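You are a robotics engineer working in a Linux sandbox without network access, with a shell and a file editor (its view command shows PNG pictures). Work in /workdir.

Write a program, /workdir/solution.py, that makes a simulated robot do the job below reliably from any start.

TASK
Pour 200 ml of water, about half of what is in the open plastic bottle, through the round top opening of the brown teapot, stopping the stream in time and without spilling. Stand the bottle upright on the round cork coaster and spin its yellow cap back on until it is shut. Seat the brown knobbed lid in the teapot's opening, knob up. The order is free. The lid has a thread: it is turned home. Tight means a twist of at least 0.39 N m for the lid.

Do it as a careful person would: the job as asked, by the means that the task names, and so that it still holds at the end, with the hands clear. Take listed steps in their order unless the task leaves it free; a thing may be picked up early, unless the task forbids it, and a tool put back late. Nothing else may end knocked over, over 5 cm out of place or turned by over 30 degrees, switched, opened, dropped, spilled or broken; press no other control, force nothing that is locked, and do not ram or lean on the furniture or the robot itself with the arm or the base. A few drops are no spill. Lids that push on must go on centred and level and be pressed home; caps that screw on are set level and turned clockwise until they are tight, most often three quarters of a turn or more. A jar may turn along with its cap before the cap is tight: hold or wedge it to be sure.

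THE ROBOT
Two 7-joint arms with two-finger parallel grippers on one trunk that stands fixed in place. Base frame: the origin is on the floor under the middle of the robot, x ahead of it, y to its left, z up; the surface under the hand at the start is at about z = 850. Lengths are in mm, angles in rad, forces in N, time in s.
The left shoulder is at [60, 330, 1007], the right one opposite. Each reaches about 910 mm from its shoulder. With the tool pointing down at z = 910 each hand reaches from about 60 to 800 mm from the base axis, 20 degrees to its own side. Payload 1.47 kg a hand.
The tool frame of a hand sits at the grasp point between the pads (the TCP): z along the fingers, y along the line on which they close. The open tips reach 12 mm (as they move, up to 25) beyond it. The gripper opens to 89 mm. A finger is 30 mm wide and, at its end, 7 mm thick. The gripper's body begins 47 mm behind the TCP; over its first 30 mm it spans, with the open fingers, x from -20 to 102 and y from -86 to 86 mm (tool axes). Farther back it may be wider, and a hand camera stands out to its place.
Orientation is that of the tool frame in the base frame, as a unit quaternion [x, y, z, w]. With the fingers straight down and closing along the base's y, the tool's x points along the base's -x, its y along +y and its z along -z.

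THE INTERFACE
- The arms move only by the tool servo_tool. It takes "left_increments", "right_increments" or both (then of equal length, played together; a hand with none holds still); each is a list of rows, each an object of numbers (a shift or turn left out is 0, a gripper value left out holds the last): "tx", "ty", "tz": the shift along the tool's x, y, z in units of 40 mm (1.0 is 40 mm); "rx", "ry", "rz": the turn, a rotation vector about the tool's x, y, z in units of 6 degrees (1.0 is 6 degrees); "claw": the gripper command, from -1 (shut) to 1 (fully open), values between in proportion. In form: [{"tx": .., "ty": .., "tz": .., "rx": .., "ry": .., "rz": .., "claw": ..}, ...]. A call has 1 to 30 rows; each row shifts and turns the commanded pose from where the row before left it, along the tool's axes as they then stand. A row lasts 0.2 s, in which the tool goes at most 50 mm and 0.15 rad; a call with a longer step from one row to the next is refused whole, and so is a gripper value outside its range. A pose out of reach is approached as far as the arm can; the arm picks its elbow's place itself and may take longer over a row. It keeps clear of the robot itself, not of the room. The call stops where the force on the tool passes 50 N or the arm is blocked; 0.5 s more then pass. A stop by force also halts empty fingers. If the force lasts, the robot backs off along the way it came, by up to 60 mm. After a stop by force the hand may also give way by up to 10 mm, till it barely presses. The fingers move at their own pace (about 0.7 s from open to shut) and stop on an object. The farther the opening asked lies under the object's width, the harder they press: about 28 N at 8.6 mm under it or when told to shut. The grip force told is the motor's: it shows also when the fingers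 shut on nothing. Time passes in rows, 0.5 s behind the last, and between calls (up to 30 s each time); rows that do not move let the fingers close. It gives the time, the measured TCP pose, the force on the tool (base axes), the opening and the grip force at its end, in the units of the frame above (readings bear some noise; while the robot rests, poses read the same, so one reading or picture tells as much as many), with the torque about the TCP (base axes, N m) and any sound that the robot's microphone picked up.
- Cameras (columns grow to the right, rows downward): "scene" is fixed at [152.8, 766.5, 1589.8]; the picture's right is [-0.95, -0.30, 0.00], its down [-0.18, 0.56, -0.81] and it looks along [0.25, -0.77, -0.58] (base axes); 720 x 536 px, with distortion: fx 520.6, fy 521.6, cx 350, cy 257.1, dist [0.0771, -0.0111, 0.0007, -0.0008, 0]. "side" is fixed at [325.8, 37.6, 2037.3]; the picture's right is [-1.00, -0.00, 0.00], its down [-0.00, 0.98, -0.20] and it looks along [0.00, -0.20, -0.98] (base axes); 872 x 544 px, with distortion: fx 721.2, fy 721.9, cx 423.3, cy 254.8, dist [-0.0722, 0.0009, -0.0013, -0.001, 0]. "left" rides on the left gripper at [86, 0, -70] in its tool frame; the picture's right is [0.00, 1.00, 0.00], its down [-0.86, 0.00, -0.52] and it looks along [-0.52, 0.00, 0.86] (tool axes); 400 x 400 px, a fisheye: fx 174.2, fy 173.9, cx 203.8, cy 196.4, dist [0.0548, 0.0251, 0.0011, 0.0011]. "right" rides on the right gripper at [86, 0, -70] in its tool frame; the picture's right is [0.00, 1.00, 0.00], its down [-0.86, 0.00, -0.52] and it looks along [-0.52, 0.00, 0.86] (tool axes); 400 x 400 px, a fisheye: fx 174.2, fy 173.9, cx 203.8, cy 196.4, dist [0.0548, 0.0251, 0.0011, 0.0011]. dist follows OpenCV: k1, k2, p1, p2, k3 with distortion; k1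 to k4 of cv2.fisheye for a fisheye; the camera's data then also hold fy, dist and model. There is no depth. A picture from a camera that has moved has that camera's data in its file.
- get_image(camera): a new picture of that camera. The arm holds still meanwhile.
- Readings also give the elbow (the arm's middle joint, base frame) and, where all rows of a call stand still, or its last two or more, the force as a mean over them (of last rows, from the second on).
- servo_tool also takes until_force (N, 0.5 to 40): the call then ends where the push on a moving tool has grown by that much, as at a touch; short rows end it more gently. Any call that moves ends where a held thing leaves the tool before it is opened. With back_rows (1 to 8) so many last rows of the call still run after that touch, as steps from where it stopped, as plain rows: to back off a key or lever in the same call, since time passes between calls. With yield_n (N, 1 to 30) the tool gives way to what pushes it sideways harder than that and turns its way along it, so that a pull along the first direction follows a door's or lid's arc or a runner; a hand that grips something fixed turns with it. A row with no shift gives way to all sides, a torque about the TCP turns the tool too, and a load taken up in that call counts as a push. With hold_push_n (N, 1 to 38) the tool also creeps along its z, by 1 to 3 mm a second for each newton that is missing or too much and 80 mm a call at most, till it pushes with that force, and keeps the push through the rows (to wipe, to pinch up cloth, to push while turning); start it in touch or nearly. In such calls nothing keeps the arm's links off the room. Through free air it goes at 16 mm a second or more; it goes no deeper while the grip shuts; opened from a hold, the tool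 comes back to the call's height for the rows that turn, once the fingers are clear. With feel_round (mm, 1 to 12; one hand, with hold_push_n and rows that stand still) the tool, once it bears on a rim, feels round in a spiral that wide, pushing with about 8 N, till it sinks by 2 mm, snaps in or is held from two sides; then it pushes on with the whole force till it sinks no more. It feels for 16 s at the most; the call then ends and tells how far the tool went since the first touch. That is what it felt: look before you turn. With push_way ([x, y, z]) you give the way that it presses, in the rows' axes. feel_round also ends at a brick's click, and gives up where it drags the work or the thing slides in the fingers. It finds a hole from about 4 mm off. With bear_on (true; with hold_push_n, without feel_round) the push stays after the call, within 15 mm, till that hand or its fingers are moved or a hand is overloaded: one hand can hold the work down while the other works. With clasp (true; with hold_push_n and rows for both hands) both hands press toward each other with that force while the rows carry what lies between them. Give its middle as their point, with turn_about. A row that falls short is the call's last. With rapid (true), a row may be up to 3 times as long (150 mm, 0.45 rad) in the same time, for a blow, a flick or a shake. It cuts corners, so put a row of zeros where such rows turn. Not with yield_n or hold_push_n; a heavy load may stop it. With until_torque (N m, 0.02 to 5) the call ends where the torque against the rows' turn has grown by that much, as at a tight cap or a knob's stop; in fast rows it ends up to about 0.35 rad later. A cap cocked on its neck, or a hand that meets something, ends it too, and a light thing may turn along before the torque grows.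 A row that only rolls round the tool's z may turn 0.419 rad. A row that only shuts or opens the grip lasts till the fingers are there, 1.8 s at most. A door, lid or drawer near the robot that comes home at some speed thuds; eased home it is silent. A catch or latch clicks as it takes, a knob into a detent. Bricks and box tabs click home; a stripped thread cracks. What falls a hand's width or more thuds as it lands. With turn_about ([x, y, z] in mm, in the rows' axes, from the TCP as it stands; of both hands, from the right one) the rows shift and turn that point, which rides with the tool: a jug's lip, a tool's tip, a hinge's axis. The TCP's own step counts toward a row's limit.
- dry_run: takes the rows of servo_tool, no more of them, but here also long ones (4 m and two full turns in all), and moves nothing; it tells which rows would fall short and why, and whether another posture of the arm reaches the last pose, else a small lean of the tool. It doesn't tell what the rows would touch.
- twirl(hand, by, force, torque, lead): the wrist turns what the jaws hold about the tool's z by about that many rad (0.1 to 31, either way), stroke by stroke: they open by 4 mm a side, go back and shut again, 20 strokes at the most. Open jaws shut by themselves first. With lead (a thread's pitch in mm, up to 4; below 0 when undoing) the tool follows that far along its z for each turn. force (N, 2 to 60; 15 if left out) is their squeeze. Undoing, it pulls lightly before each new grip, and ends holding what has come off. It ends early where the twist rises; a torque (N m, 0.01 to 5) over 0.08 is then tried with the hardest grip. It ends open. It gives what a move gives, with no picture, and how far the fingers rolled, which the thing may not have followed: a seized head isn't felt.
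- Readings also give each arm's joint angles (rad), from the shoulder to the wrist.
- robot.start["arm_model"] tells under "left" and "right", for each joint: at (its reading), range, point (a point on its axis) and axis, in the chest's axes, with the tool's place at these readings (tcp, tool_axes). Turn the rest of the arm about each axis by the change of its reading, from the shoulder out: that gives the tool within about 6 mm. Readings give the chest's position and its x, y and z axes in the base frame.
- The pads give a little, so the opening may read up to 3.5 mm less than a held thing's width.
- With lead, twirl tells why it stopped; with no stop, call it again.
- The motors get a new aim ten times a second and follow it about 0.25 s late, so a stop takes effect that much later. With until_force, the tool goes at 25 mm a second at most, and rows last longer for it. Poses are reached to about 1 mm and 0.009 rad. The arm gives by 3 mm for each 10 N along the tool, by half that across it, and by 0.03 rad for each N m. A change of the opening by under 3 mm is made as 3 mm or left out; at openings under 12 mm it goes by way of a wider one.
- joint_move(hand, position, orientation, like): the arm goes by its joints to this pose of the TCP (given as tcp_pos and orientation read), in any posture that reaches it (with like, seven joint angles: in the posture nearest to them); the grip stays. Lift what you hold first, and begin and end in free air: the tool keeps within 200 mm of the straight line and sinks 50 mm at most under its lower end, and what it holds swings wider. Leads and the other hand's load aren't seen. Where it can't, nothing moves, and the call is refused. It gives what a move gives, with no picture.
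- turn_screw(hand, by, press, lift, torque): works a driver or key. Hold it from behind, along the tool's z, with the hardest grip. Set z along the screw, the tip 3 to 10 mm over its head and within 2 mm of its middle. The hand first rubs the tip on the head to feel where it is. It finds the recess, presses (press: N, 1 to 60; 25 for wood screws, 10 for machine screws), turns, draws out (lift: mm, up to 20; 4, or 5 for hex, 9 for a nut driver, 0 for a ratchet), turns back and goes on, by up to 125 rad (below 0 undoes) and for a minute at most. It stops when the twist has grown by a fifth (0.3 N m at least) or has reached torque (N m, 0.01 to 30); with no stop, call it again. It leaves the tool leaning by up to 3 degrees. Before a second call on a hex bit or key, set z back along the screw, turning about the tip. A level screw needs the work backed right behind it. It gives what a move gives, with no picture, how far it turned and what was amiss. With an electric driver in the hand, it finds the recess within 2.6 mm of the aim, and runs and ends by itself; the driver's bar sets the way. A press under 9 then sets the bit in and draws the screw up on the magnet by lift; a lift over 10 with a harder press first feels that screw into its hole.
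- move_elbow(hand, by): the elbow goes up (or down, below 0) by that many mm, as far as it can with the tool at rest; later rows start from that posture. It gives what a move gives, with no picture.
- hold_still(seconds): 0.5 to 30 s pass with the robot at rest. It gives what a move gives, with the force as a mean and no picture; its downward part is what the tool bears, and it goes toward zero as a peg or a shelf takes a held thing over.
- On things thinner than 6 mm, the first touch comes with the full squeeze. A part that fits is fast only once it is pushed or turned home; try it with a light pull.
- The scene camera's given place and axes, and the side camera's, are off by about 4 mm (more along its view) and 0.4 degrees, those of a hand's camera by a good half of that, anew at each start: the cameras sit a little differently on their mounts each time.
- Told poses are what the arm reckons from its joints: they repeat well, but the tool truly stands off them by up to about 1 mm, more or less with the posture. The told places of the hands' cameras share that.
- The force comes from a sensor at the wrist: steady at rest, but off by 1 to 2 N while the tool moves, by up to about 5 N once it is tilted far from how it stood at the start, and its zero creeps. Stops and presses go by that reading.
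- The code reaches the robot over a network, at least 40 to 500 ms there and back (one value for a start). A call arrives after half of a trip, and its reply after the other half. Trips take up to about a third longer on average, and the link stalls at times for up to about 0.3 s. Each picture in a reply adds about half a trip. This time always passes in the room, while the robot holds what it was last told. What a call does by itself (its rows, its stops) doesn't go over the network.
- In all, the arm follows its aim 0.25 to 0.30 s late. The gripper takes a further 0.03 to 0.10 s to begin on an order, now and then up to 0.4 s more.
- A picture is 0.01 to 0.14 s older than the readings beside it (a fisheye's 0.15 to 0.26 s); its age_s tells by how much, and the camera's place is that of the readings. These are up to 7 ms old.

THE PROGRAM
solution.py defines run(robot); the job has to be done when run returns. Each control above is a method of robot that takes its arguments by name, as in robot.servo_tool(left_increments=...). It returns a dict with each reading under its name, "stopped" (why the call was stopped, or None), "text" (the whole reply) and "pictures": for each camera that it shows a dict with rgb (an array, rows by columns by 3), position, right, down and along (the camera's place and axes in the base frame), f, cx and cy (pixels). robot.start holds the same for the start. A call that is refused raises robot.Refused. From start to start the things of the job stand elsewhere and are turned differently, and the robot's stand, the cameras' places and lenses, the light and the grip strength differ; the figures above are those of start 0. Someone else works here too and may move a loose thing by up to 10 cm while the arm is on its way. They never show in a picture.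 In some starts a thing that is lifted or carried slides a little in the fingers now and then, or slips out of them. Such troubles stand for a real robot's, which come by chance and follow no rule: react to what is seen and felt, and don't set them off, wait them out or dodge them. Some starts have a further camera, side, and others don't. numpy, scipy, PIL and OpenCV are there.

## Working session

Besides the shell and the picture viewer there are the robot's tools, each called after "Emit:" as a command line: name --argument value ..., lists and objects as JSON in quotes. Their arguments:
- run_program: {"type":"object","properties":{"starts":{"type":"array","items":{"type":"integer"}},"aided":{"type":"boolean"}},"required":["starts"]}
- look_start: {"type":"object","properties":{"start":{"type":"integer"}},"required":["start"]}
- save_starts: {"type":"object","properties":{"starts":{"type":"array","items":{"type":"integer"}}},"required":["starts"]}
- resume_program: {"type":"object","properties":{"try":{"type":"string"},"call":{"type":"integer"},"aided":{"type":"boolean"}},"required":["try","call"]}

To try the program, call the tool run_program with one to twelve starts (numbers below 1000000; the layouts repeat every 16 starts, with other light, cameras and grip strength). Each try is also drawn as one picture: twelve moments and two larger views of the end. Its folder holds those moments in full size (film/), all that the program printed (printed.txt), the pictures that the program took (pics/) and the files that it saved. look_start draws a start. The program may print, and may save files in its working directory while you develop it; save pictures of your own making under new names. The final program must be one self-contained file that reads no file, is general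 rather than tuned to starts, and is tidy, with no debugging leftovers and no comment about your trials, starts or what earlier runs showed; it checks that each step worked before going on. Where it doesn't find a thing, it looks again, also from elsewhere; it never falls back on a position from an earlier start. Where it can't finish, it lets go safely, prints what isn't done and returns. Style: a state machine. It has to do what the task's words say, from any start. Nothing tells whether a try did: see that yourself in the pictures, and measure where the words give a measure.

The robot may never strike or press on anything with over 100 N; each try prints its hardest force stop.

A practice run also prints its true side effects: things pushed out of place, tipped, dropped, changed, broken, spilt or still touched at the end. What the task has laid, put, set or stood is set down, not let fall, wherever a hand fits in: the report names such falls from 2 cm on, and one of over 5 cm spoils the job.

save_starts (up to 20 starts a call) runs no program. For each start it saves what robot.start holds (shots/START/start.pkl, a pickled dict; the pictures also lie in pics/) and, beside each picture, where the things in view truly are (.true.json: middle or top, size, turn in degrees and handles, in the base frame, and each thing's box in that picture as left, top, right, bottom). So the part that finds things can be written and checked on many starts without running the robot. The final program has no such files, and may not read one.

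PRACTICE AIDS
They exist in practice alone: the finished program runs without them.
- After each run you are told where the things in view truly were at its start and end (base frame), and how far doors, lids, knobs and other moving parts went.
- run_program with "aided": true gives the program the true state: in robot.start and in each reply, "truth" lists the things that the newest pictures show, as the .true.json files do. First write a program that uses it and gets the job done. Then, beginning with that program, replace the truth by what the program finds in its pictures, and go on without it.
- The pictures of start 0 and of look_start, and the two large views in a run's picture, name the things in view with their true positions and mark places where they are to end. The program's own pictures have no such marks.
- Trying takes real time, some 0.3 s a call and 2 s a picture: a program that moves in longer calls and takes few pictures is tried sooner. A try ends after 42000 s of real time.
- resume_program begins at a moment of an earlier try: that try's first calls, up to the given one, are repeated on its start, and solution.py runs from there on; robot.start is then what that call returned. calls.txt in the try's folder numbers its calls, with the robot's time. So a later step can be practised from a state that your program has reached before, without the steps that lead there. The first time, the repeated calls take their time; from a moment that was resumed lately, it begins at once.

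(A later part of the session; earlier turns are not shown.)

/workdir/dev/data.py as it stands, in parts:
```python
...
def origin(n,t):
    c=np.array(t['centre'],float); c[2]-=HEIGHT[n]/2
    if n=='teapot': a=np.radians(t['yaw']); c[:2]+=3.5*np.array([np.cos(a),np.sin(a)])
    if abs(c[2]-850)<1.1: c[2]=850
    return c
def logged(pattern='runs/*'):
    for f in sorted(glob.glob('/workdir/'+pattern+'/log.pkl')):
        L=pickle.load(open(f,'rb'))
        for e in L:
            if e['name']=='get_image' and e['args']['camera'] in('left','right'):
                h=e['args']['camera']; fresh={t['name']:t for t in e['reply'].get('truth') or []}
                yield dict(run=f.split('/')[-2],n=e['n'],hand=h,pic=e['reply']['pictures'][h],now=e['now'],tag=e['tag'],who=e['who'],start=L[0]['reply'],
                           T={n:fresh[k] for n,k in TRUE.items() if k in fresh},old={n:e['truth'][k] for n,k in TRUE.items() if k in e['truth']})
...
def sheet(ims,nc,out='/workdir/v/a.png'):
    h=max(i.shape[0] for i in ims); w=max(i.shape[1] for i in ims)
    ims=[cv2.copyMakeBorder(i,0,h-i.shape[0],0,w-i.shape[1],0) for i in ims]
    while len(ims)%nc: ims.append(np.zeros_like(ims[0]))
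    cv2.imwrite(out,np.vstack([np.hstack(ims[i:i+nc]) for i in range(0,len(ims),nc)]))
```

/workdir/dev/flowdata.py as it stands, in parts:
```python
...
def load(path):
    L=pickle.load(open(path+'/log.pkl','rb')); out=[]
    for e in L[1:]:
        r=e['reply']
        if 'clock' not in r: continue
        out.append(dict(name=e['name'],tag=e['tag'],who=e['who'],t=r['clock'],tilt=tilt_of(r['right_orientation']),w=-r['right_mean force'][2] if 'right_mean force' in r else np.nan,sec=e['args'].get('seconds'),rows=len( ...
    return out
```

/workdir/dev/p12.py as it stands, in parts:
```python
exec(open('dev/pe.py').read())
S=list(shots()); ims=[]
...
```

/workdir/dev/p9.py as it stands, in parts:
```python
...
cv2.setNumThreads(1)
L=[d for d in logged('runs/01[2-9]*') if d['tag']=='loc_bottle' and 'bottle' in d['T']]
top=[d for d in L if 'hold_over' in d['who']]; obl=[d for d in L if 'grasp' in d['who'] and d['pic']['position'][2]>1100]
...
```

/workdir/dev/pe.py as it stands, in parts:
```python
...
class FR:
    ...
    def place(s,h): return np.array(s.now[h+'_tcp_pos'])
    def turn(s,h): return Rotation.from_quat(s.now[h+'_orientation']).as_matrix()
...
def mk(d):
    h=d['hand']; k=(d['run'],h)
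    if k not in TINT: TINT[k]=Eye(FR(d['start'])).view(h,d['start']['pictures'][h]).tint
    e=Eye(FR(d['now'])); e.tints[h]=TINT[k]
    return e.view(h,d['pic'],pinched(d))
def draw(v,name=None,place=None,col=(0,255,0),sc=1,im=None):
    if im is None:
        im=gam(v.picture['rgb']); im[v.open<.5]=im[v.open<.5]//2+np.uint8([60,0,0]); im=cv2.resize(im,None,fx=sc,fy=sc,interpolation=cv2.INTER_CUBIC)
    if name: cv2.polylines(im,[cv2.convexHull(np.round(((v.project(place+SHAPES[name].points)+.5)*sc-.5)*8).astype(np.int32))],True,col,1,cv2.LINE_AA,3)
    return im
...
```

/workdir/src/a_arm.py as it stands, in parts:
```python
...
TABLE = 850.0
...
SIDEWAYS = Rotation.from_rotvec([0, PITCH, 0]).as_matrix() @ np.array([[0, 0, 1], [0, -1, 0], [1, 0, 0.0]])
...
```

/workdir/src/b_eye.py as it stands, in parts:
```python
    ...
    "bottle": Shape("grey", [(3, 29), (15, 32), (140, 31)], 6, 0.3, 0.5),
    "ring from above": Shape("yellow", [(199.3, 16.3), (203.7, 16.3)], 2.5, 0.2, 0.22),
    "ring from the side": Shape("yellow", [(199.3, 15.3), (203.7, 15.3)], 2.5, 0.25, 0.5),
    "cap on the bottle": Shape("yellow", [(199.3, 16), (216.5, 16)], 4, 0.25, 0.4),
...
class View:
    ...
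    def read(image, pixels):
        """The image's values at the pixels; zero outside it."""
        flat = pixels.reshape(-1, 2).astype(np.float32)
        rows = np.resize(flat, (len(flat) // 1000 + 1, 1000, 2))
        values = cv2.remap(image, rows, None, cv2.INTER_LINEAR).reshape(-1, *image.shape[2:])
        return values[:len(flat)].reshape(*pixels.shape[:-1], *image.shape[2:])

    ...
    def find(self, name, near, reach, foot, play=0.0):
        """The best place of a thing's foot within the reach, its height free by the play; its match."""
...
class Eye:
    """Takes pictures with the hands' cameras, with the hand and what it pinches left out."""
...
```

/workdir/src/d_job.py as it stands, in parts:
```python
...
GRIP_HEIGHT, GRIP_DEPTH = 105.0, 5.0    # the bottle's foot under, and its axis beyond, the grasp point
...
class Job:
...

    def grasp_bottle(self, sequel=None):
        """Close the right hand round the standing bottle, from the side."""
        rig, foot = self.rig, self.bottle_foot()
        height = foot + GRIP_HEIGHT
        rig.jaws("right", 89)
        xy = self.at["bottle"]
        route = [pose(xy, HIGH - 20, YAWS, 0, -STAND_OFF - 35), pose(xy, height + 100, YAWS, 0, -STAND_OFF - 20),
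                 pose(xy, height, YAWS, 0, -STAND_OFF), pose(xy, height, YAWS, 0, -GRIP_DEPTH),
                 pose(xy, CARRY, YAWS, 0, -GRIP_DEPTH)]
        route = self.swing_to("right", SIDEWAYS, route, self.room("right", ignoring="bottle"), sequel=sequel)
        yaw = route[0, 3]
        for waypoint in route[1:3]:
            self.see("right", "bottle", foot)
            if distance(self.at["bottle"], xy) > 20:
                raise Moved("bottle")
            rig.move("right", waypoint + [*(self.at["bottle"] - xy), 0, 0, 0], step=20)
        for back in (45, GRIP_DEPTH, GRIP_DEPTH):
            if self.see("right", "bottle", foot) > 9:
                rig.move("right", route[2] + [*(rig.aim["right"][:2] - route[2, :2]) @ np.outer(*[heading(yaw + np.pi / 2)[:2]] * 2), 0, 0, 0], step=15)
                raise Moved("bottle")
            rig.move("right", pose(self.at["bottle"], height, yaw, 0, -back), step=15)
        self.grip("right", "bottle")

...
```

```bash
cd /workdir && python3 - <<'E'
import pickle,glob
seen=set()
for f in sorted(glob.glob('runs/01[2-5]*/log.pkl')):
    L=pickle.load(open(f,'rb'))
    for e in L:
        r=e['reply']
        if e['name']=='twirl' or e['args'].get('feel_round') or e['args'].get('until_force'):
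            k=(e['name'],(r.get('stopped') or '')[:45],bool(e['args'].get('feel_round')))
            if k not in seen:
                seen.add(k); print(f.split('/')[1],e['n'],e['name'],{a:b for a,b in e['args'].items() if 'incr' not in a},'\n   ',{a:b for a,b in r.items() if not a.startswith(('left_','right_','chest')) and a not in('text','pictures','truth')})
E
```

```text
012_start0 111 servo_tool {'until_force': 4} 
    {'stopped': "stopped in row 21 (right hand): the force on the tool changed by as much as was asked; the commanded pose now lies on the row's line, as far along as the tool got", 'clock': 142.2, "right joints allow a turn about the tool's z of": [6.283, -0.349], 'stopped in row 21 (right hand)': "the force on the tool changed by as much as was asked; the commanded pose now lies on the row's line, as far along as the tool got"}
012_start0 147 servo_tool {'until_force': 4} 
    {'stopped': "stopped in row 13 (right hand): the force on the tool changed by as much as was asked; the commanded pose now lies on the row's line, as far along as the tool got", 'clock': 196.9, "right joints allow a turn about the tool's z of": [4.887, -1.571], 'stopped in row 13 (right hand)': "the force on the tool changed by as much as was asked; the commanded pose now lies on the row's line, as far along as the tool got"}
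012_start1 115 servo_tool {'until_force': 4} 
    {'stopped': "stopped in row 20 (right hand): the force on the tool changed by as much as was asked; the commanded pose now lies on the row's line, as far along as the tool got", 'clock': 130.0, "right joints allow a turn about the tool's z of": [5.236, -0.698], 'stopped in row 20 (right hand)': "the force on the tool changed by as much as was asked; the commanded pose now lies on the row's line, as far along as the tool got"}
012_start1 193 servo_tool {'until_force': 4} 
    {'stopped': "stopped in row 7 (left hand): the force on the tool changed by as much as was asked; the commanded pose now lies on the row's line, as far along as the tool got", 'clock': 239.2, "left joints allow a turn about the tool's z of": [6.283, -2.269], 'stopped in row 7 (left hand)': "the force on the tool changed by as much as was asked; the commanded pose now lies on the row's line, as far along as the tool got"}
012_start1 195 twirl {'hand': 'left', 'by': 20, 'force': 20, 'torque': 0.5, 'lead': 3.0} 
    {'stopped': 'the twist at the wrist rose to the torque asked for', 'clock': 279.0, 'fingers rolled': 9.896, 'strokes': 5}
012_start2 150 servo_tool {'until_force': 4} 
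    {'stopped': "stopped in row 14 (right hand): the force on the tool changed by as much as was asked; the commanded pose now lies on the row's line, as far along as the tool got", 'clock': 173.0, "right joints allow a turn about the tool's z of": [6.283, -0.698], 'stopped in row 14 (right hand)': "the force on the tool changed by as much as was asked; the commanded pose now lies on the row's line, as far along as the tool got"}
012_start4 120 servo_tool {'until_force': 4} 
    {'stopped': "stopped in row 22 (right hand): the force on the tool changed by as much as was asked; the commanded pose now lies on the row's line, as far along as the tool got", 'clock': 139.4, "right joints allow a turn about the tool's z of": [5.76, -0.698], 'stopped in row 22 (right hand)': "the force on the tool changed by as much as was asked; the commanded pose now lies on the row's line, as far along as the tool got"}
012_start4 162 servo_tool {'until_force': 4} 
    {'stopped': "stopped in row 12 (right hand): the force on the tool changed by as much as was asked; the commanded pose now lies on the row's line, as far along as the tool got", 'clock': 203.5, "right joints allow a turn about the tool's z of": [5.585, -0.524], 'stopped in row 12 (right hand)': "the force on the tool changed by as much as was asked; the commanded pose now lies on the row's line, as far along as the tool got"}
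012_start5 190 servo_tool {'until_force': 4} 
    {'stopped': "stopped in row 11 (left hand): the force on the tool changed by as much as was asked; the commanded pose now lies on the row's line, as far along as the tool got", 'clock': 284.3, "left joints allow a turn about the tool's z of": [6.283, -0.698], 'stopped in row 11 (left hand)': "the force on the tool changed by as much as was asked; the commanded pose now lies on the row's line, as far along as the tool got"}
012_start8 113 servo_tool {'until_force': 4} 
    {'stopped': "stopped in row 19 (right hand): the force on the tool changed by as much as was asked; the commanded pose now lies on the row's line, as far along as the tool got", 'clock': 141.0, "right joints allow a turn about the tool's z of": [5.585, -1.047], 'stopped in row 19 (right hand)': "the force on the tool changed by as much as was asked; the commanded pose now lies on the row's line, as far along as the tool got"}
012_start8 194 servo_tool {'until_force': 4} 
    {'stopped': "stopped in row 10 (left hand): the force on the tool changed by as much as was asked; the commanded pose now lies on the row's line, as far along as the tool got", 'clock': 267.8, "left joints allow a turn about the tool's z of": [2.269, -4.014], 'stopped in row 10 (left hand)': "the force on the tool changed by as much as was asked; the commanded pose now lies on the row's line, as far along as the tool got"}
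013_start0 11 servo_tool {'until_force': 2.5} 
    {'stopped': "stopped in row 9 (right hand): the force on the tool changed by as much as was asked; the commanded pose now lies on the row's line, as far along as the tool got", 'clock': 18.0, "right joints allow a turn about the tool's z of": [5.76, -0.873], 'stopped in row 9 (right hand)': "the force on the tool changed by as much as was asked; the commanded pose now lies on the row's line, as far along as the tool got"}
013_start0 68 servo_tool {'until_force': 3} 
    {'stopped': "stopped in row 11 (right hand): the force on the tool changed by as much as was asked; the commanded pose now lies on the row's line, as far along as the tool got", 'clock': 85.6, "right joints allow a turn about the tool's z of": [5.76, -0.873], 'stopped in row 11 (right hand)': "the force on the tool changed by as much as was asked; the commanded pose now lies on the row's line, as far along as the tool got"}
013_start0 82 servo_tool {'until_force': 2.5} 
    {'stopped': "stopped in row 9 (left hand): the force on the tool changed by as much as was asked; the commanded pose now lies on the row's line, as far along as the tool got", 'clock': 112.0, "left joints allow a turn about the tool's z of": [3.142, -3.142], 'stopped in row 9 (left hand)': "the force on the tool changed by as much as was asked; the commanded pose now lies on the row's line, as far along as the tool got"}
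013_start0 139 servo_tool {'until_force': 3} 
    {'stopped': "stopped in row 16 (left hand): the force on the tool changed by as much as was asked; the commanded pose now lies on the row's line, as far along as the tool got", 'clock': 181.4, "left joints allow a turn about the tool's z of": [3.142, -3.142], 'stopped in row 16 (left hand)': "the force on the tool changed by as much as was asked; the commanded pose now lies on the row's line, as far along as the tool got"}
013_start4 133 servo_tool {'until_force': 3} 
    {'stopped': "stopped in row 17 (left hand): the force on the tool changed by as much as was asked; the commanded pose now lies on the row's line, as far along as the tool got", 'clock': 160.0, "left joints allow a turn about the tool's z of": [4.014, -2.094], 'stopped in row 17 (left hand)': "the force on the tool changed by as much as was asked; the commanded pose now lies on the row's line, as far along as the tool got"}
013_start7 8 servo_tool {'until_force': 2.5} 
    {'stopped': "stopped in row 10 (right hand): the force on the tool changed by as much as was asked; the commanded pose now lies on the row's line, as far along as the tool got", 'clock': 16.1, "right joints allow a turn about the tool's z of": [6.283, -1.396], 'stopped in row 10 (right hand)': "the force on the tool changed by as much as was asked; the commanded pose now lies on the row's line, as far along as the tool got"}
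014_start5 59 servo_tool {'hold_push_n': 9, 'feel_round': 5} 
    {'stopped': None, 'clock': 108.5, "right joints allow a turn about the tool's z of": [5.061, -1.571], 'the right tool went since the first touch': [3.9, -0.3, 0.4]}
015_start5 84 servo_tool {'until_force': 4} 
    {'stopped': "stopped in row 7 (right hand): the force on the tool changed by as much as was asked; the commanded pose now lies on the row's line, as far along as the tool got", 'clock': 142.9, "right joints allow a turn about the tool's z of": [5.061, -1.571], 'stopped in row 7 (right hand)': "the force on the tool changed by as much as was asked; the commanded pose now lies on the row's line, as far along as the tool got"}
015_start5 85 servo_tool {'hold_push_n': 9, 'feel_round': 5} 
    {'stopped': 'stopped in row 3 (right hand): it sank and bears again, or is held from two sides; the commanded pose is now the measured one', 'clock': 150.6, "right joints allow a turn about the tool's z of": [5.061, -1.571], 'the right tool went since the first touch': [-3.2, 2.9, -7.0], 'stopped in row 3 (right hand)': 'it sank and bears again, or is held from two sides; the commanded pose is now the measured one'}
015_start5 94 servo_tool {'until_force': 3} 
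    {'stopped': "stopped in row 5 (right hand): the force on the tool changed by as much as was asked; the commanded pose now lies on the row's line, as far along as the tool got", 'clock': 163.6, "right joints allow a turn about the tool's z of": [5.061, -1.571], 'stopped in row 5 (right hand)': "the force on the tool changed by as much as was asked; the commanded pose now lies on the row's line, as far along as the tool got"}
015_start5 96 twirl {'hand': 'right', 'by': 12, 'force': 12, 'torque': 0.5} 
    {'stopped': None, 'clock': 205.6, 'fingers rolled': 12.008, 'strokes': 5}
015_start5 146 servo_tool {'until_force': 4} 
    {'stopped': "stopped in row 6 (left hand): the force on the tool changed by as much as was asked; the commanded pose now lies on the row's line, as far along as the tool got", 'clock': 289.4, "left joints allow a turn about the tool's z of": [6.283, -0.698], 'stopped in row 6 (left hand)': "the force on the tool changed by as much as was asked; the commanded pose now lies on the row's line, as far along as the tool got"}
015_start5 147 servo_tool {'hold_push_n': 9, 'feel_round': 5} 
    {'stopped': 'stopped in row 3 (left hand): it sank and bears again, or is held from two sides; the commanded pose is now the measured one', 'clock': 296.6, "left joints allow a turn about the tool's z of": [6.283, -0.698], 'the left tool went since the first touch': [-0.7, 2.0, -6.3], 'stopped in row 3 (left hand)': 'it sank and bears again, or is held from two sides; the commanded pose is now the measured one'}
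015_start5 165 servo_tool {'until_force': 4} 
    {'stopped': "stopped in row 5 (left hand): the force on the tool changed by as much as was asked; the commanded pose now lies on the row's line, as far along as the tool got", 'clock': 331.0, "left joints allow a turn about the tool's z of": [6.283, -0.873], 'stopped in row 5 (left hand)': "the force on the tool changed by as much as was asked; the commanded pose now lies on the row's line, as far along as the tool got"}
015_start5 178 twirl {'hand': 'left', 'by': -10, 'force': 20, 'torque': 1.0, 'lead': np.int64(-3)} 
    {'stopped': 'it has come off its thread and is still held', 'clock': 405.9, 'fingers rolled': -7.505, 'strokes': 3}
015_start8 98 servo_tool {'until_force': 3} 
    {'stopped': "stopped in row 6 (right hand): the force on the tool changed by as much as was asked; the commanded pose now lies on the row's line, as far along as the tool got", 'clock': 155.3, "right joints allow a turn about the tool's z of": [5.236, -1.222], 'stopped in row 6 (right hand)': "the force on the tool changed by as much as was asked; the commanded pose now lies on the row's line, as far along as the tool got"}
015_start8 160 servo_tool {'until_force': 4} 
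    {'stopped': "stopped in row 8 (left hand): the force on the tool changed by as much as was asked; the commanded pose now lies on the row's line, as far along as the tool got", 'clock': 292.4, "left joints allow a turn about the tool's z of": [2.269, -4.014], 'stopped in row 8 (left hand)': "the force on the tool changed by as much as was asked; the commanded pose now lies on the row's line, as far along as the tool got"}
015_start8 188 twirl {'hand': 'left', 'by': 20, 'force': 20, 'torque': 0.5, 'lead': np.int64(3)} 
    {'stopped': 'the grip shut on nothing', 'clock': 380.0, 'fingers rolled': 1.92, 'strokes': 2}
015_start8 194 servo_tool {'until_force': 4} 
    {'stopped': "stopped in row 15 (left hand): the force on the tool changed by as much as was asked; the commanded pose now lies on the row's line, as far along as the tool got", 'clock': 401.1, "left joints allow a turn about the tool's z of": [3.491, -2.793], 'stopped in row 15 (left hand)': "the force on the tool changed by as much as was asked; the commanded pose now lies on the row's line, as far along as the tool got"}
```

```bash
cd /workdir && cat > dev/p13.py <<'E'
exec(open('dev/pe.py').read())
ims=[]; first={}
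for d in list(logged('runs/012*'))+list(logged('runs/009*')):
    if d['hand']!='right' or not (d['tag']=='hand_bottle' or (d['tag']=='loc_teapot' and 'pour' in d['who'])): continue
    v=mk(d); r=FR(d['now']); e=Eye(r); tilt=np.degrees(np.arccos((r.turn('right')@SIDEWAYS[2])[2]))
    level, up = SIDEWAYS @ r.turn("right").T, copy.copy(v)
    up.origin, up.axes = level @ (v.origin - r.place("right")), v.axes @ level.T
    p,m=up.find('ring from the side',[GRIP_DEPTH,0],15,-GRIP_HEIGHT-10,25)
    b=d['T'].get('bottle'); tr=level@(np.array(b['centre'])-r.place('right')) if b else np.zeros(3)
    if d['run'] not in first: first[d['run']]=(p,tr); print(d['run'],p.round(1),tr.round(1))
    s='%4d %-28s tilt %3.0f ring %s %.2f true %s'%(d['n'],d['who'][-28:],tilt,(p-first[d['run']][0]).round(1),m,(tr-first[d['run']][1]).round(1))
    if tilt>30:
        t=origin('teapot',d['old']['teapot']); q,mt=v.find('teapot',t[:2],30,TABLE); s+=' teapot %s %.2f'%((q-t)[:2].round(0),mt)
        if d['run'][-1] in '027' and (tilt<65 and d['tag']=='loc_teapot' or tilt>70): ims.append(draw(v,'teapot',q))
    if d['run'][-1] in '0278': print(s)
sheet(ims[:20],5)
E
python3 dev/p13.py
```

```text
012_start0 [   5.9    3.1 -105.2] [ 5.6 -0.   1. ]
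  15 e/grip/cg/check_grip/in_hand tilt   0 ring [0. 0. 0.] 0.93 true [0. 0. 0.]
  17 bottle/cg/check_grip/in_hand tilt   0 ring [ 0.3 -0.2 -0.2] 0.93 true [ 0.6 -0.6 -0.4]
  19 bottle/cg/check_grip/in_hand tilt   0 ring [-0.2 -0.2  0. ] 0.93 true [ 0.2 -0.3 -0.1]
  22 N/pour/cg/check_grip/in_hand tilt  55 ring [-0.5  0.  -0.6] 0.93 true [ 0.6 -0.9 -1.2] teapot [7. 1.] 0.65
  23 MAIN/pour/see/locate         tilt  55 ring [-0.6  0.2 -0.8] 0.93 true [ 0.6 -0.9 -1.2] teapot [7. 1.] 0.65
  26 N/pour/cg/check_grip/in_hand tilt  64 ring [-2.   0.3 -0.2] 0.93 true [ 0.3 -0.1 -0.6] teapot [3. 3.] 0.39
  27 MAIN/pour/see/locate         tilt  64 ring [-2.3  0.2 -0.2] 0.93 true [ 0.3 -0.1 -0.6] teapot [ 3. -0.] 0.40
  49 stream/cg/check_grip/in_hand tilt  72 ring [-2.8  0.2 -0.5] 0.92 true [-0.2 -0.5 -0.6] teapot [-1.  1.] 0.41
  56 stream/cg/check_grip/in_hand tilt  75 ring [-1.4  0.3 -0.5] 0.90 true [ 0.2 -0.6 -0.8] teapot [-0.  1.] 0.41
  62 stream/cg/check_grip/in_hand tilt  78 ring [-1.1  0.6 -0.2] 0.91 true [ 0.  -0.2  0.2] teapot [4. 4.] 0.40
  68 stream/cg/check_grip/in_hand tilt  81 ring [4.8 1.9 0. ] 0.89 true [ 0.4 -0.3 -0.2] teapot [1. 3.] 0.38
  74 stream/cg/check_grip/in_hand tilt  84 ring [ 1.1  1.2 -0.5] 0.90 true [ 0.5 -0.   0.5] teapot [0. 3.] 0.39
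  80 stream/cg/check_grip/in_hand tilt  87 ring [4.2 1.9 0.2] 0.91 true [ 0.3 -0.3  0.2] teapot [-1.  2.] 0.37
 104 bottle/cg/check_grip/in_hand tilt   0 ring [ 2.5  1.2 -0.5] 0.95 true [-0.1  0.  -0.3]
 107 bottle/cg/check_grip/in_hand tilt   0 ring [-2.  -0.6 -1.9] 0.92 true [-1.3  0.3 -1.9]
 110 bottle/cg/check_grip/in_hand tilt   0 ring [-0.8 -0.8 -1.2] 0.93 true [-0.4 -0.5 -1. ]
 183 e/grip/cg/check_grip/in_hand tilt   0 ring [ 1.4 -0.6  0.3] 0.93 true [ 1.  -0.7  0.3]
012_start1 [  15.    -1.2 -110. ] [6.9 0.2 1.2]
012_start2 [   9.1   -0.8 -104.4] [ 5.8 -0.3  1.6]
  15 e/grip/cg/check_grip/in_hand tilt   0 ring [0. 0. 0.] 0.90 true [0. 0. 0.]
  17 bottle/cg/check_grip/in_hand tilt   0 ring [  1.1   0.9 -12.5] 0.85 true [-0.3  0.5 -9.6]
  19 bottle/cg/check_grip/in_hand tilt   0 ring [  0.8   0.2 -12.5] 0.85 true [ 0.6  0.3 -9.4]
  22 N/pour/cg/check_grip/in_hand tilt  55 ring [ -2.    0.2 -12.2] 0.78 true [ -0.4   0.4 -10.2] teapot [2. 6.] 0.74
  23 MAIN/pour/see/locate         tilt  55 ring [ -5.8   0.9 -10.8] 0.76 true [ -0.4   0.4 -10.2] teapot [2. 7.] 0.74
  26 N/pour/cg/check_grip/in_hand tilt  64 ring [  8.   -0.5 -14.5] 0.78 true [-0.5  1.2 -9.8] teapot [ 2. -3.] 0.31
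  27 MAIN/pour/see/locate         tilt  64 ring [  7.7  -0.6 -14.4] 0.77 true [ 0.3  1.  -9.3] teapot [ 1. -4.] 0.31
  49 stream/cg/check_grip/in_hand tilt  72 ring [  8.1  -0.9 -14.4] 0.79 true [-0.1  0.7 -9.3] teapot [5. 1.] 0.33
  56 stream/cg/check_grip/in_hand tilt  75 ring [  6.7  -1.4 -13.8] 0.82 true [-0.3  1.  -9.2] teapot [ 4. -0.] 0.32
  63 stream/cg/check_grip/in_hand tilt  78 ring [  9.5  -0.8 -14.7] 0.84 true [-0.1  0.4 -9.5] teapot [6. 0.] 0.29
  70 stream/cg/check_grip/in_hand tilt  81 ring [  9.8  -1.2 -14.5] 0.82 true [ 0.3  1.1 -9.9] teapot [5. 2.] 0.27
  77 stream/cg/check_grip/in_hand tilt  84 ring [ 10.5  -1.1 -14.7] 0.81 true [ -0.1   1.1 -10.1] teapot [ 8. -4.] 0.27
  84 stream/cg/check_grip/in_hand tilt  87 ring [ 10.9  -1.9 -15. ] 0.78 true [-0.3  0.3 -9.6] teapot [ 7. -1.] 0.27
 107 bottle/cg/check_grip/in_hand tilt   0 ring [  3.   -0.6 -13.3] 0.81 true [ -0.4   0.5 -10. ]
 110 bottle/cg/check_grip/in_hand tilt   0 ring [-12.8   0.  -13.1] 0.77 true [ -0.5   0.8 -13.9]
 113 bottle/cg/check_grip/in_hand tilt   0 ring [-11.9   0.5 -13.4] 0.78 true [ -0.9   0.1 -13.5]
 188 e/grip/cg/check_grip/in_hand tilt   0 ring [-1.7  1.9 -0.6] 0.91 true [ 0.5  0.1 -0.5]
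012_start4 [   9.1    1.9 -103.6] [5.4 0.1 1.7]
012_start5 [  15.3    1.7 -104.7] [5.1 0.3 1.3]
012_start6 [  10.3    0.5 -101.4] [6.5 0.1 1.5]
012_start7 [  12.2   -0.8 -107.8] [5.3 0.4 2.3]
  15 e/grip/cg/check_grip/in_hand tilt   0 ring [0. 0. 0.] 0.91 true [0. 0. 0.]
  17 bottle/cg/check_grip/in_hand tilt   0 ring [-0.5  0.   0.3] 0.90 true [-0.1  0.2 -0.6]
  19 bottle/cg/check_grip/in_hand tilt   0 ring [ 2.3  0.9 -0.3] 0.90 true [ 0.2 -0.8 -0.6]
  22 N/pour/cg/check_grip/in_hand tilt  55 ring [-2.   0.9  0. ] 0.87 true [-0.5 -0.2 -0.4] teapot [1. 7.] 0.72
  23 MAIN/pour/see/locate         tilt  55 ring [-0.6  1.1 -0.3] 0.87 true [-0.5 -0.2 -0.4] teapot [3. 7.] 0.70
  26 N/pour/cg/check_grip/in_hand tilt  64 ring [ 5.3  2.2 -0.8] 0.85 true [-0.1 -0.8 -0.9] teapot [2. 5.] 0.41
  27 MAIN/pour/see/locate         tilt  64 ring [ 5.9  2.3 -0.8] 0.84 true [-0.1 -0.8 -0.9] teapot [2. 4.] 0.41
  49 stream/cg/check_grip/in_hand tilt  72 ring [ 7.3  2.8 -0.8] 0.87 true [-0.5  0.2 -0.9] teapot [1. 5.] 0.39
  56 stream/cg/check_grip/in_hand tilt  75 ring [ 7.2  2.7 -0.9] 0.87 true [ 0.1 -0.3 -0.9] teapot [0. 4.] 0.37
  63 stream/cg/check_grip/in_hand tilt  78 ring [ 6.1  2.3 -0.9] 0.89 true [-0.5 -0.2 -0.7] teapot [0. 1.] 0.36
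  70 stream/cg/check_grip/in_hand tilt  81 ring [ 7.8  3.3 -0.9] 0.87 true [-0.6 -0.6 -1.4] teapot [-0.  3.] 0.35
  77 stream/cg/check_grip/in_hand tilt  84 ring [ 7.8  3.8 -0.9] 0.84 true [ 0.3 -0.7 -1.5] teapot [-0.  4.] 0.34
  84 stream/cg/check_grip/in_hand tilt  87 ring [ 7.7  3.8 -0.9] 0.77 true [ 0.  -0.1 -0.9] teapot [-0.  1.] 0.33
  91 stream/cg/check_grip/in_hand tilt  88 ring [ 7.8  4.1 -1.2] 0.79 true [-0.7 -0.4 -0.5] teapot [1. 0.] 0.34
 113 bottle/cg/check_grip/in_hand tilt   0 ring [-1.7  0.5 -9.4] 0.81 true [-1.5 -1.  -6.6]
 116 bottle/cg/check_grip/in_hand tilt   0 ring [-12.3  -0.9 -11.7] 0.76 true [ -2.1  -0.6 -12.6]
 119 bottle/cg/check_grip/in_hand tilt   0 ring [-12.3  -0.5 -11.6] 0.76 true [ -1.8  -0.2 -12.1]
 191 e/grip/cg/check_grip/in_hand tilt   0 ring [ 4.8 -0.8  0.2] 0.86 true [ 0.3 -0.1  0.1]
012_start8 [  11.2   -0.6 -107.2] [5.7 0.3 1.3]
  15 e/grip/cg/check_grip/in_hand tilt   0 ring [0. 0. 0.] 0.92 true [0. 0. 0.]
  17 bottle/cg/check_grip/in_hand tilt   0 ring [0.9 0.2 0. ] 0.92 true [ 0.4 -0.3 -0.6]
  19 bottle/cg/check_grip/in_hand tilt   0 ring [ 2.5  0.3 -0.5] 0.91 true [-0.6  0.2 -0.6]
  22 N/pour/cg/check_grip/in_hand tilt  55 ring [-0.9  0.8 -0.2] 0.89 true [ 0.3 -0.1 -0.7] teapot [4. 6.] 0.74
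  23 MAIN/pour/see/locate         tilt  55 ring [ 1.4  1.4 -0.2] 0.89 true [ 0.3 -0.1 -0.7] teapot [4. 7.] 0.74
  26 N/pour/cg/check_grip/in_hand tilt  64 ring [-1.4  0.9  0. ] 0.89 true [ 0.1 -0.5 -0.6] teapot [2. 4.] 0.40
  27 MAIN/pour/see/locate         tilt  64 ring [-1.2  1.1  0.2] 0.88 true [ 0.1 -0.5 -0.6] teapot [2. 4.] 0.41
  49 stream/cg/check_grip/in_hand tilt  72 ring [-1.6  0.8  0.2] 0.85 true [ 0.6 -0.7 -1.2] teapot [1. 7.] 0.37
  56 stream/cg/check_grip/in_hand tilt  75 ring [ 4.5  2.7 -0.6] 0.87 true [ 0.5  0.2 -1.1] teapot [-1.  1.] 0.35
  63 stream/cg/check_grip/in_hand tilt  78 ring [ 0.6  1.7 -0.3] 0.85 true [ 0.7  0.3 -1.2] teapot [-2.  4.] 0.35
  70 stream/cg/check_grip/in_hand tilt  81 ring [4.8 2.2 0.3] 0.85 true [ 0.6 -0.1 -1.5] teapot [0. 4.] 0.33
  76 stream/cg/check_grip/in_hand tilt  84 ring [ 5.9  4.1 -0.5] 0.85 true [-0.3  0.3 -0.3] teapot [-0.  5.] 0.32
 106 bottle/cg/check_grip/in_hand tilt   0 ring [3.8 0.6 0. ] 0.93 true [ 0.   0.7 -0.3]
 109 bottle/cg/check_grip/in_hand tilt   0 ring [-0.5  0.3  0.2] 0.91 true [-0.6  0.6 -0.9]
 112 bottle/cg/check_grip/in_hand tilt   0 ring [ 0.2  0.9 -0.3] 0.93 true [-1.   1.5 -1.6]
 181 e/grip/cg/check_grip/in_hand tilt   0 ring [3.6 0.5 1.4] 0.91 true [0.6 0.9 0.8]
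009_start3 [  17.3   -1.2 -118.3] [ 5.9  0.2 -8.3]
```

View /workdir/v/a.png

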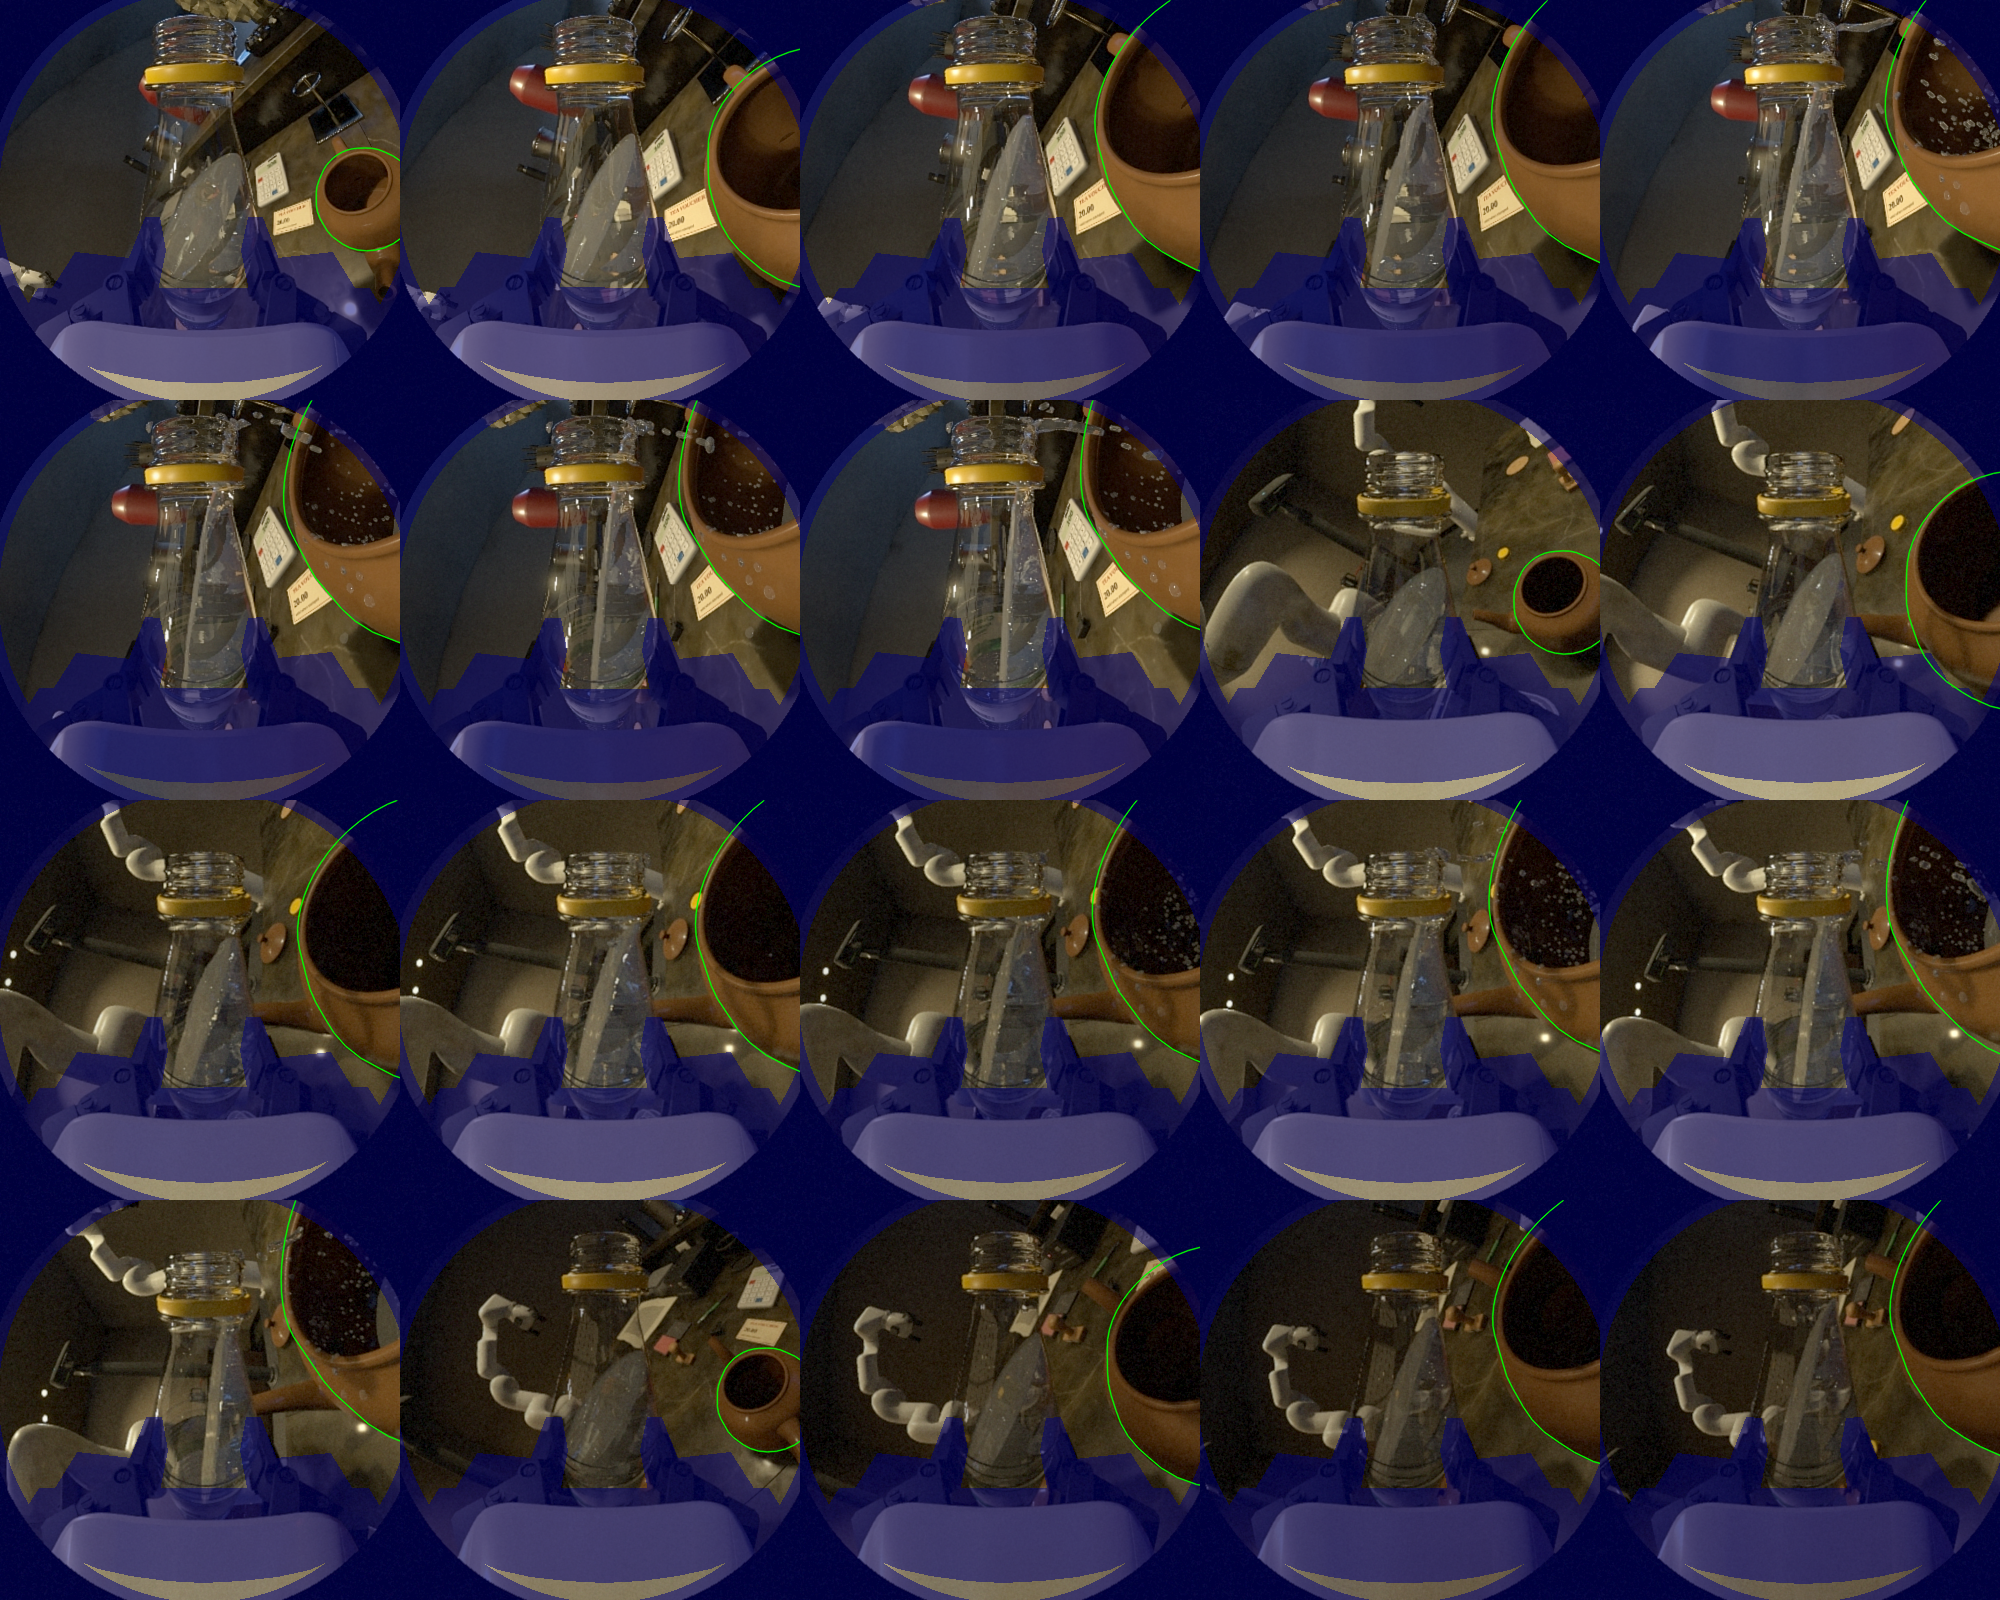

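```bash
cd /workdir && cat > dev/p14.py <<'E'
exec(open('dev/pe.py').read())
import collections
R=collections.defaultdict(list); D=[d for d in logged('runs/0[01][9245]*') if d['tag']=='loc_bottle' and d['hand']=='right' and 'grasp_bottle' in d['who'] and 'bottle' in d['T']]
pickle.dump(D,open('/tmp/gb.pkl','wb'))
for d in D:
    v=mk(d); r=FR(d['now']); t=origin('bottle',d['T']['bottle']); foot=850 if t[2]<853 else 856
    f=r.turn('right')[:,2].copy(); f[2]=0; f/=np.linalg.norm(f); l=np.array([-f[1],f[0],0]); back=(t-r.place('right'))@f; up=r.place('right')[2]-foot
    k=(int(round(up/50)*50),int(round(back/10)*10))
    for nm,pl in (('ring from above',0),('ring from the side',0),('ring from the side',3),('bottle',0)):
        p,m=v.find(nm,t[:2]+[3,-2],25,foot,pl); R[k,nm,pl].append([(p-t)@f,(p-t)@l,m])
for k in sorted(R):
    A=np.array(R[k])
    if len(A)>3: print(k,len(A),'range %.1f sd %.1f [%.0f %.0f] lateral %.1f sd %.1f max %.1f match min %.2f med %.2f'%(A[:,0].mean(),A[:,0].std(),A[:,0].min(),A[:,0].max(),A[:,1].mean(),A[:,1].std(),abs(A[:,1]).max(),A[:,2].min(),np.median(A[:,2])))
E
python3 dev/p14.py
```

```text
((100, 0), 'bottle', 0) 15 range 2.8 sd 5.0 [-3 15] lateral 2.8 sd 11.4 max 33.2 match min 0.27 med 0.41
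((100, 0), 'ring from above', 0) 15 range -3.8 sd 8.4 [-21 8] lateral -1.2 sd 3.2 max 7.3 match min 0.39 med 0.81
((100, 0), 'ring from the side', 0) 15 range -6.3 sd 7.6 [-22 4] lateral -0.2 sd 3.0 max 7.5 match min 0.35 med 0.78
((100, 0), 'ring from the side', 3) 15 range 0.1 sd 3.8 [-8 6] lateral 0.2 sd 1.4 max 3.2 match min 0.74 med 0.91
((100, 10), 'bottle', 0) 8 range 2.5 sd 3.3 [-2 7] lateral 0.2 sd 2.9 max 5.5 match min 0.34 med 0.53
((100, 10), 'ring from above', 0) 8 range -4.1 sd 12.1 [-30 8] lateral -1.5 sd 3.3 max 8.6 match min 0.26 med 0.82
((100, 10), 'ring from the side', 0) 8 range -7.3 sd 12.0 [-32 4] lateral -1.3 sd 2.5 max 5.8 match min 0.17 med 0.79
((100, 10), 'ring from the side', 3) 8 range 0.5 sd 3.7 [-7 4] lateral 0.2 sd 1.2 max 1.9 match min 0.89 med 0.91
((100, 40), 'bottle', 0) 10 range 4.9 sd 6.7 [-12 12] lateral -0.8 sd 2.3 max 4.4 match min 0.33 med 0.51
((100, 40), 'ring from above', 0) 10 range -6.7 sd 15.8 [-31 8] lateral 0.3 sd 2.7 max 6.8 match min 0.29 med 0.83
((100, 40), 'ring from the side', 0) 10 range -10.6 sd 13.2 [-32 5] lateral 0.5 sd 2.5 max 6.3 match min 0.26 med 0.79
((100, 40), 'ring from the side', 3) 10 range -3.3 sd 2.6 [-8 -1] lateral 0.9 sd 1.4 max 2.8 match min 0.85 med 0.88
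((100, 50), 'bottle', 0) 11 range 1.3 sd 7.1 [-13 11] lateral -1.0 sd 2.5 max 4.0 match min 0.35 med 0.44
((100, 50), 'ring from above', 0) 11 range -2.4 sd 13.4 [-33 8] lateral 0.5 sd 2.7 max 5.6 match min 0.32 med 0.83
((100, 50), 'ring from the side', 0) 11 range -6.1 sd 10.5 [-33 3] lateral 0.6 sd 2.1 max 5.0 match min 0.25 med 0.80
((100, 50), 'ring from the side', 3) 11 range -0.2 sd 5.8 [-9 11] lateral 0.3 sd 1.1 max 3.2 match min 0.81 med 0.87
((100, 70), 'bottle', 0) 11 range 2.6 sd 4.7 [-2 15] lateral 0.5 sd 1.8 max 3.5 match min 0.42 med 0.52
((100, 70), 'ring from above', 0) 11 range 0.6 sd 13.4 [-32 14] lateral 0.2 sd 2.3 max 5.8 match min 0.27 med 0.85
((100, 70), 'ring from the side', 0) 11 range -5.5 sd 10.3 [-32 5] lateral 0.7 sd 1.2 max 3.2 match min 0.28 med 0.80
((100, 70), 'ring from the side', 3) 11 range -0.7 sd 5.3 [-11 7] lateral 1.1 sd 1.3 max 3.6 match min 0.80 med 0.85
((100, 80), 'bottle', 0) 12 range 1.0 sd 4.7 [-9 9] lateral -1.8 sd 5.3 max 17.2 match min 0.38 med 0.51
((100, 80), 'ring from above', 0) 12 range -6.6 sd 15.0 [-37 14] lateral -0.3 sd 2.0 max 3.8 match min 0.22 med 0.70
((100, 80), 'ring from the side', 0) 12 range -11.9 sd 12.5 [-37 5] lateral -0.1 sd 1.6 max 3.0 match min 0.24 med 0.67
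((100, 80), 'ring from the side', 3) 12 range -3.7 sd 3.7 [-10 3] lateral 0.3 sd 1.3 max 2.4 match min 0.75 med 0.85
((200, 90), 'bottle', 0) 12 range 1.5 sd 10.8 [-25 25] lateral -1.7 sd 1.8 max 4.4 match min 0.35 med 0.46
((200, 90), 'ring from above', 0) 12 range 0.1 sd 2.8 [-5 5] lateral 0.1 sd 1.4 max 2.9 match min 0.64 med 0.75
((200, 90), 'ring from the side', 0) 12 range -0.9 sd 2.8 [-6 3] lateral 0.1 sd 1.5 max 2.9 match min 0.50 med 0.60
((200, 90), 'ring from the side', 3) 12 range -5.0 sd 2.7 [-10 -1] lateral 0.0 sd 1.2 max 2.7 match min 0.55 med 0.66
((200, 100), 'bottle', 0) 11 range 2.5 sd 12.0 [-23 28] lateral -0.9 sd 2.3 max 4.9 match min 0.28 med 0.49
((200, 100), 'ring from above', 0) 11 range 0.8 sd 2.6 [-4 4] lateral 0.6 sd 1.6 max 3.0 match min 0.59 med 0.74
((200, 100), 'ring from the side', 0) 11 range -0.2 sd 2.9 [-5 4] lateral 0.7 sd 1.5 max 2.3 match min 0.47 med 0.63
((200, 100), 'ring from the side', 3) 11 range -4.5 sd 2.7 [-9 -1] lateral 0.7 sd 1.4 max 2.4 match min 0.53 med 0.66
((300, 110), 'bottle', 0) 23 range -2.4 sd 10.0 [-17 30] lateral 0.2 sd 2.5 max 6.2 match min 0.20 med 0.43
((300, 110), 'ring from above', 0) 23 range -1.0 sd 2.5 [-7 2] lateral 1.2 sd 2.3 max 6.1 match min 0.43 med 0.63
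((300, 110), 'ring from the side', 0) 23 range -1.8 sd 2.4 [-7 2] lateral 1.4 sd 2.6 max 7.4 match min 0.31 med 0.51
((300, 110), 'ring from the side', 3) 23 range -3.9 sd 2.4 [-9 -1] lateral 1.3 sd 2.6 max 7.3 match min 0.33 med 0.52
```

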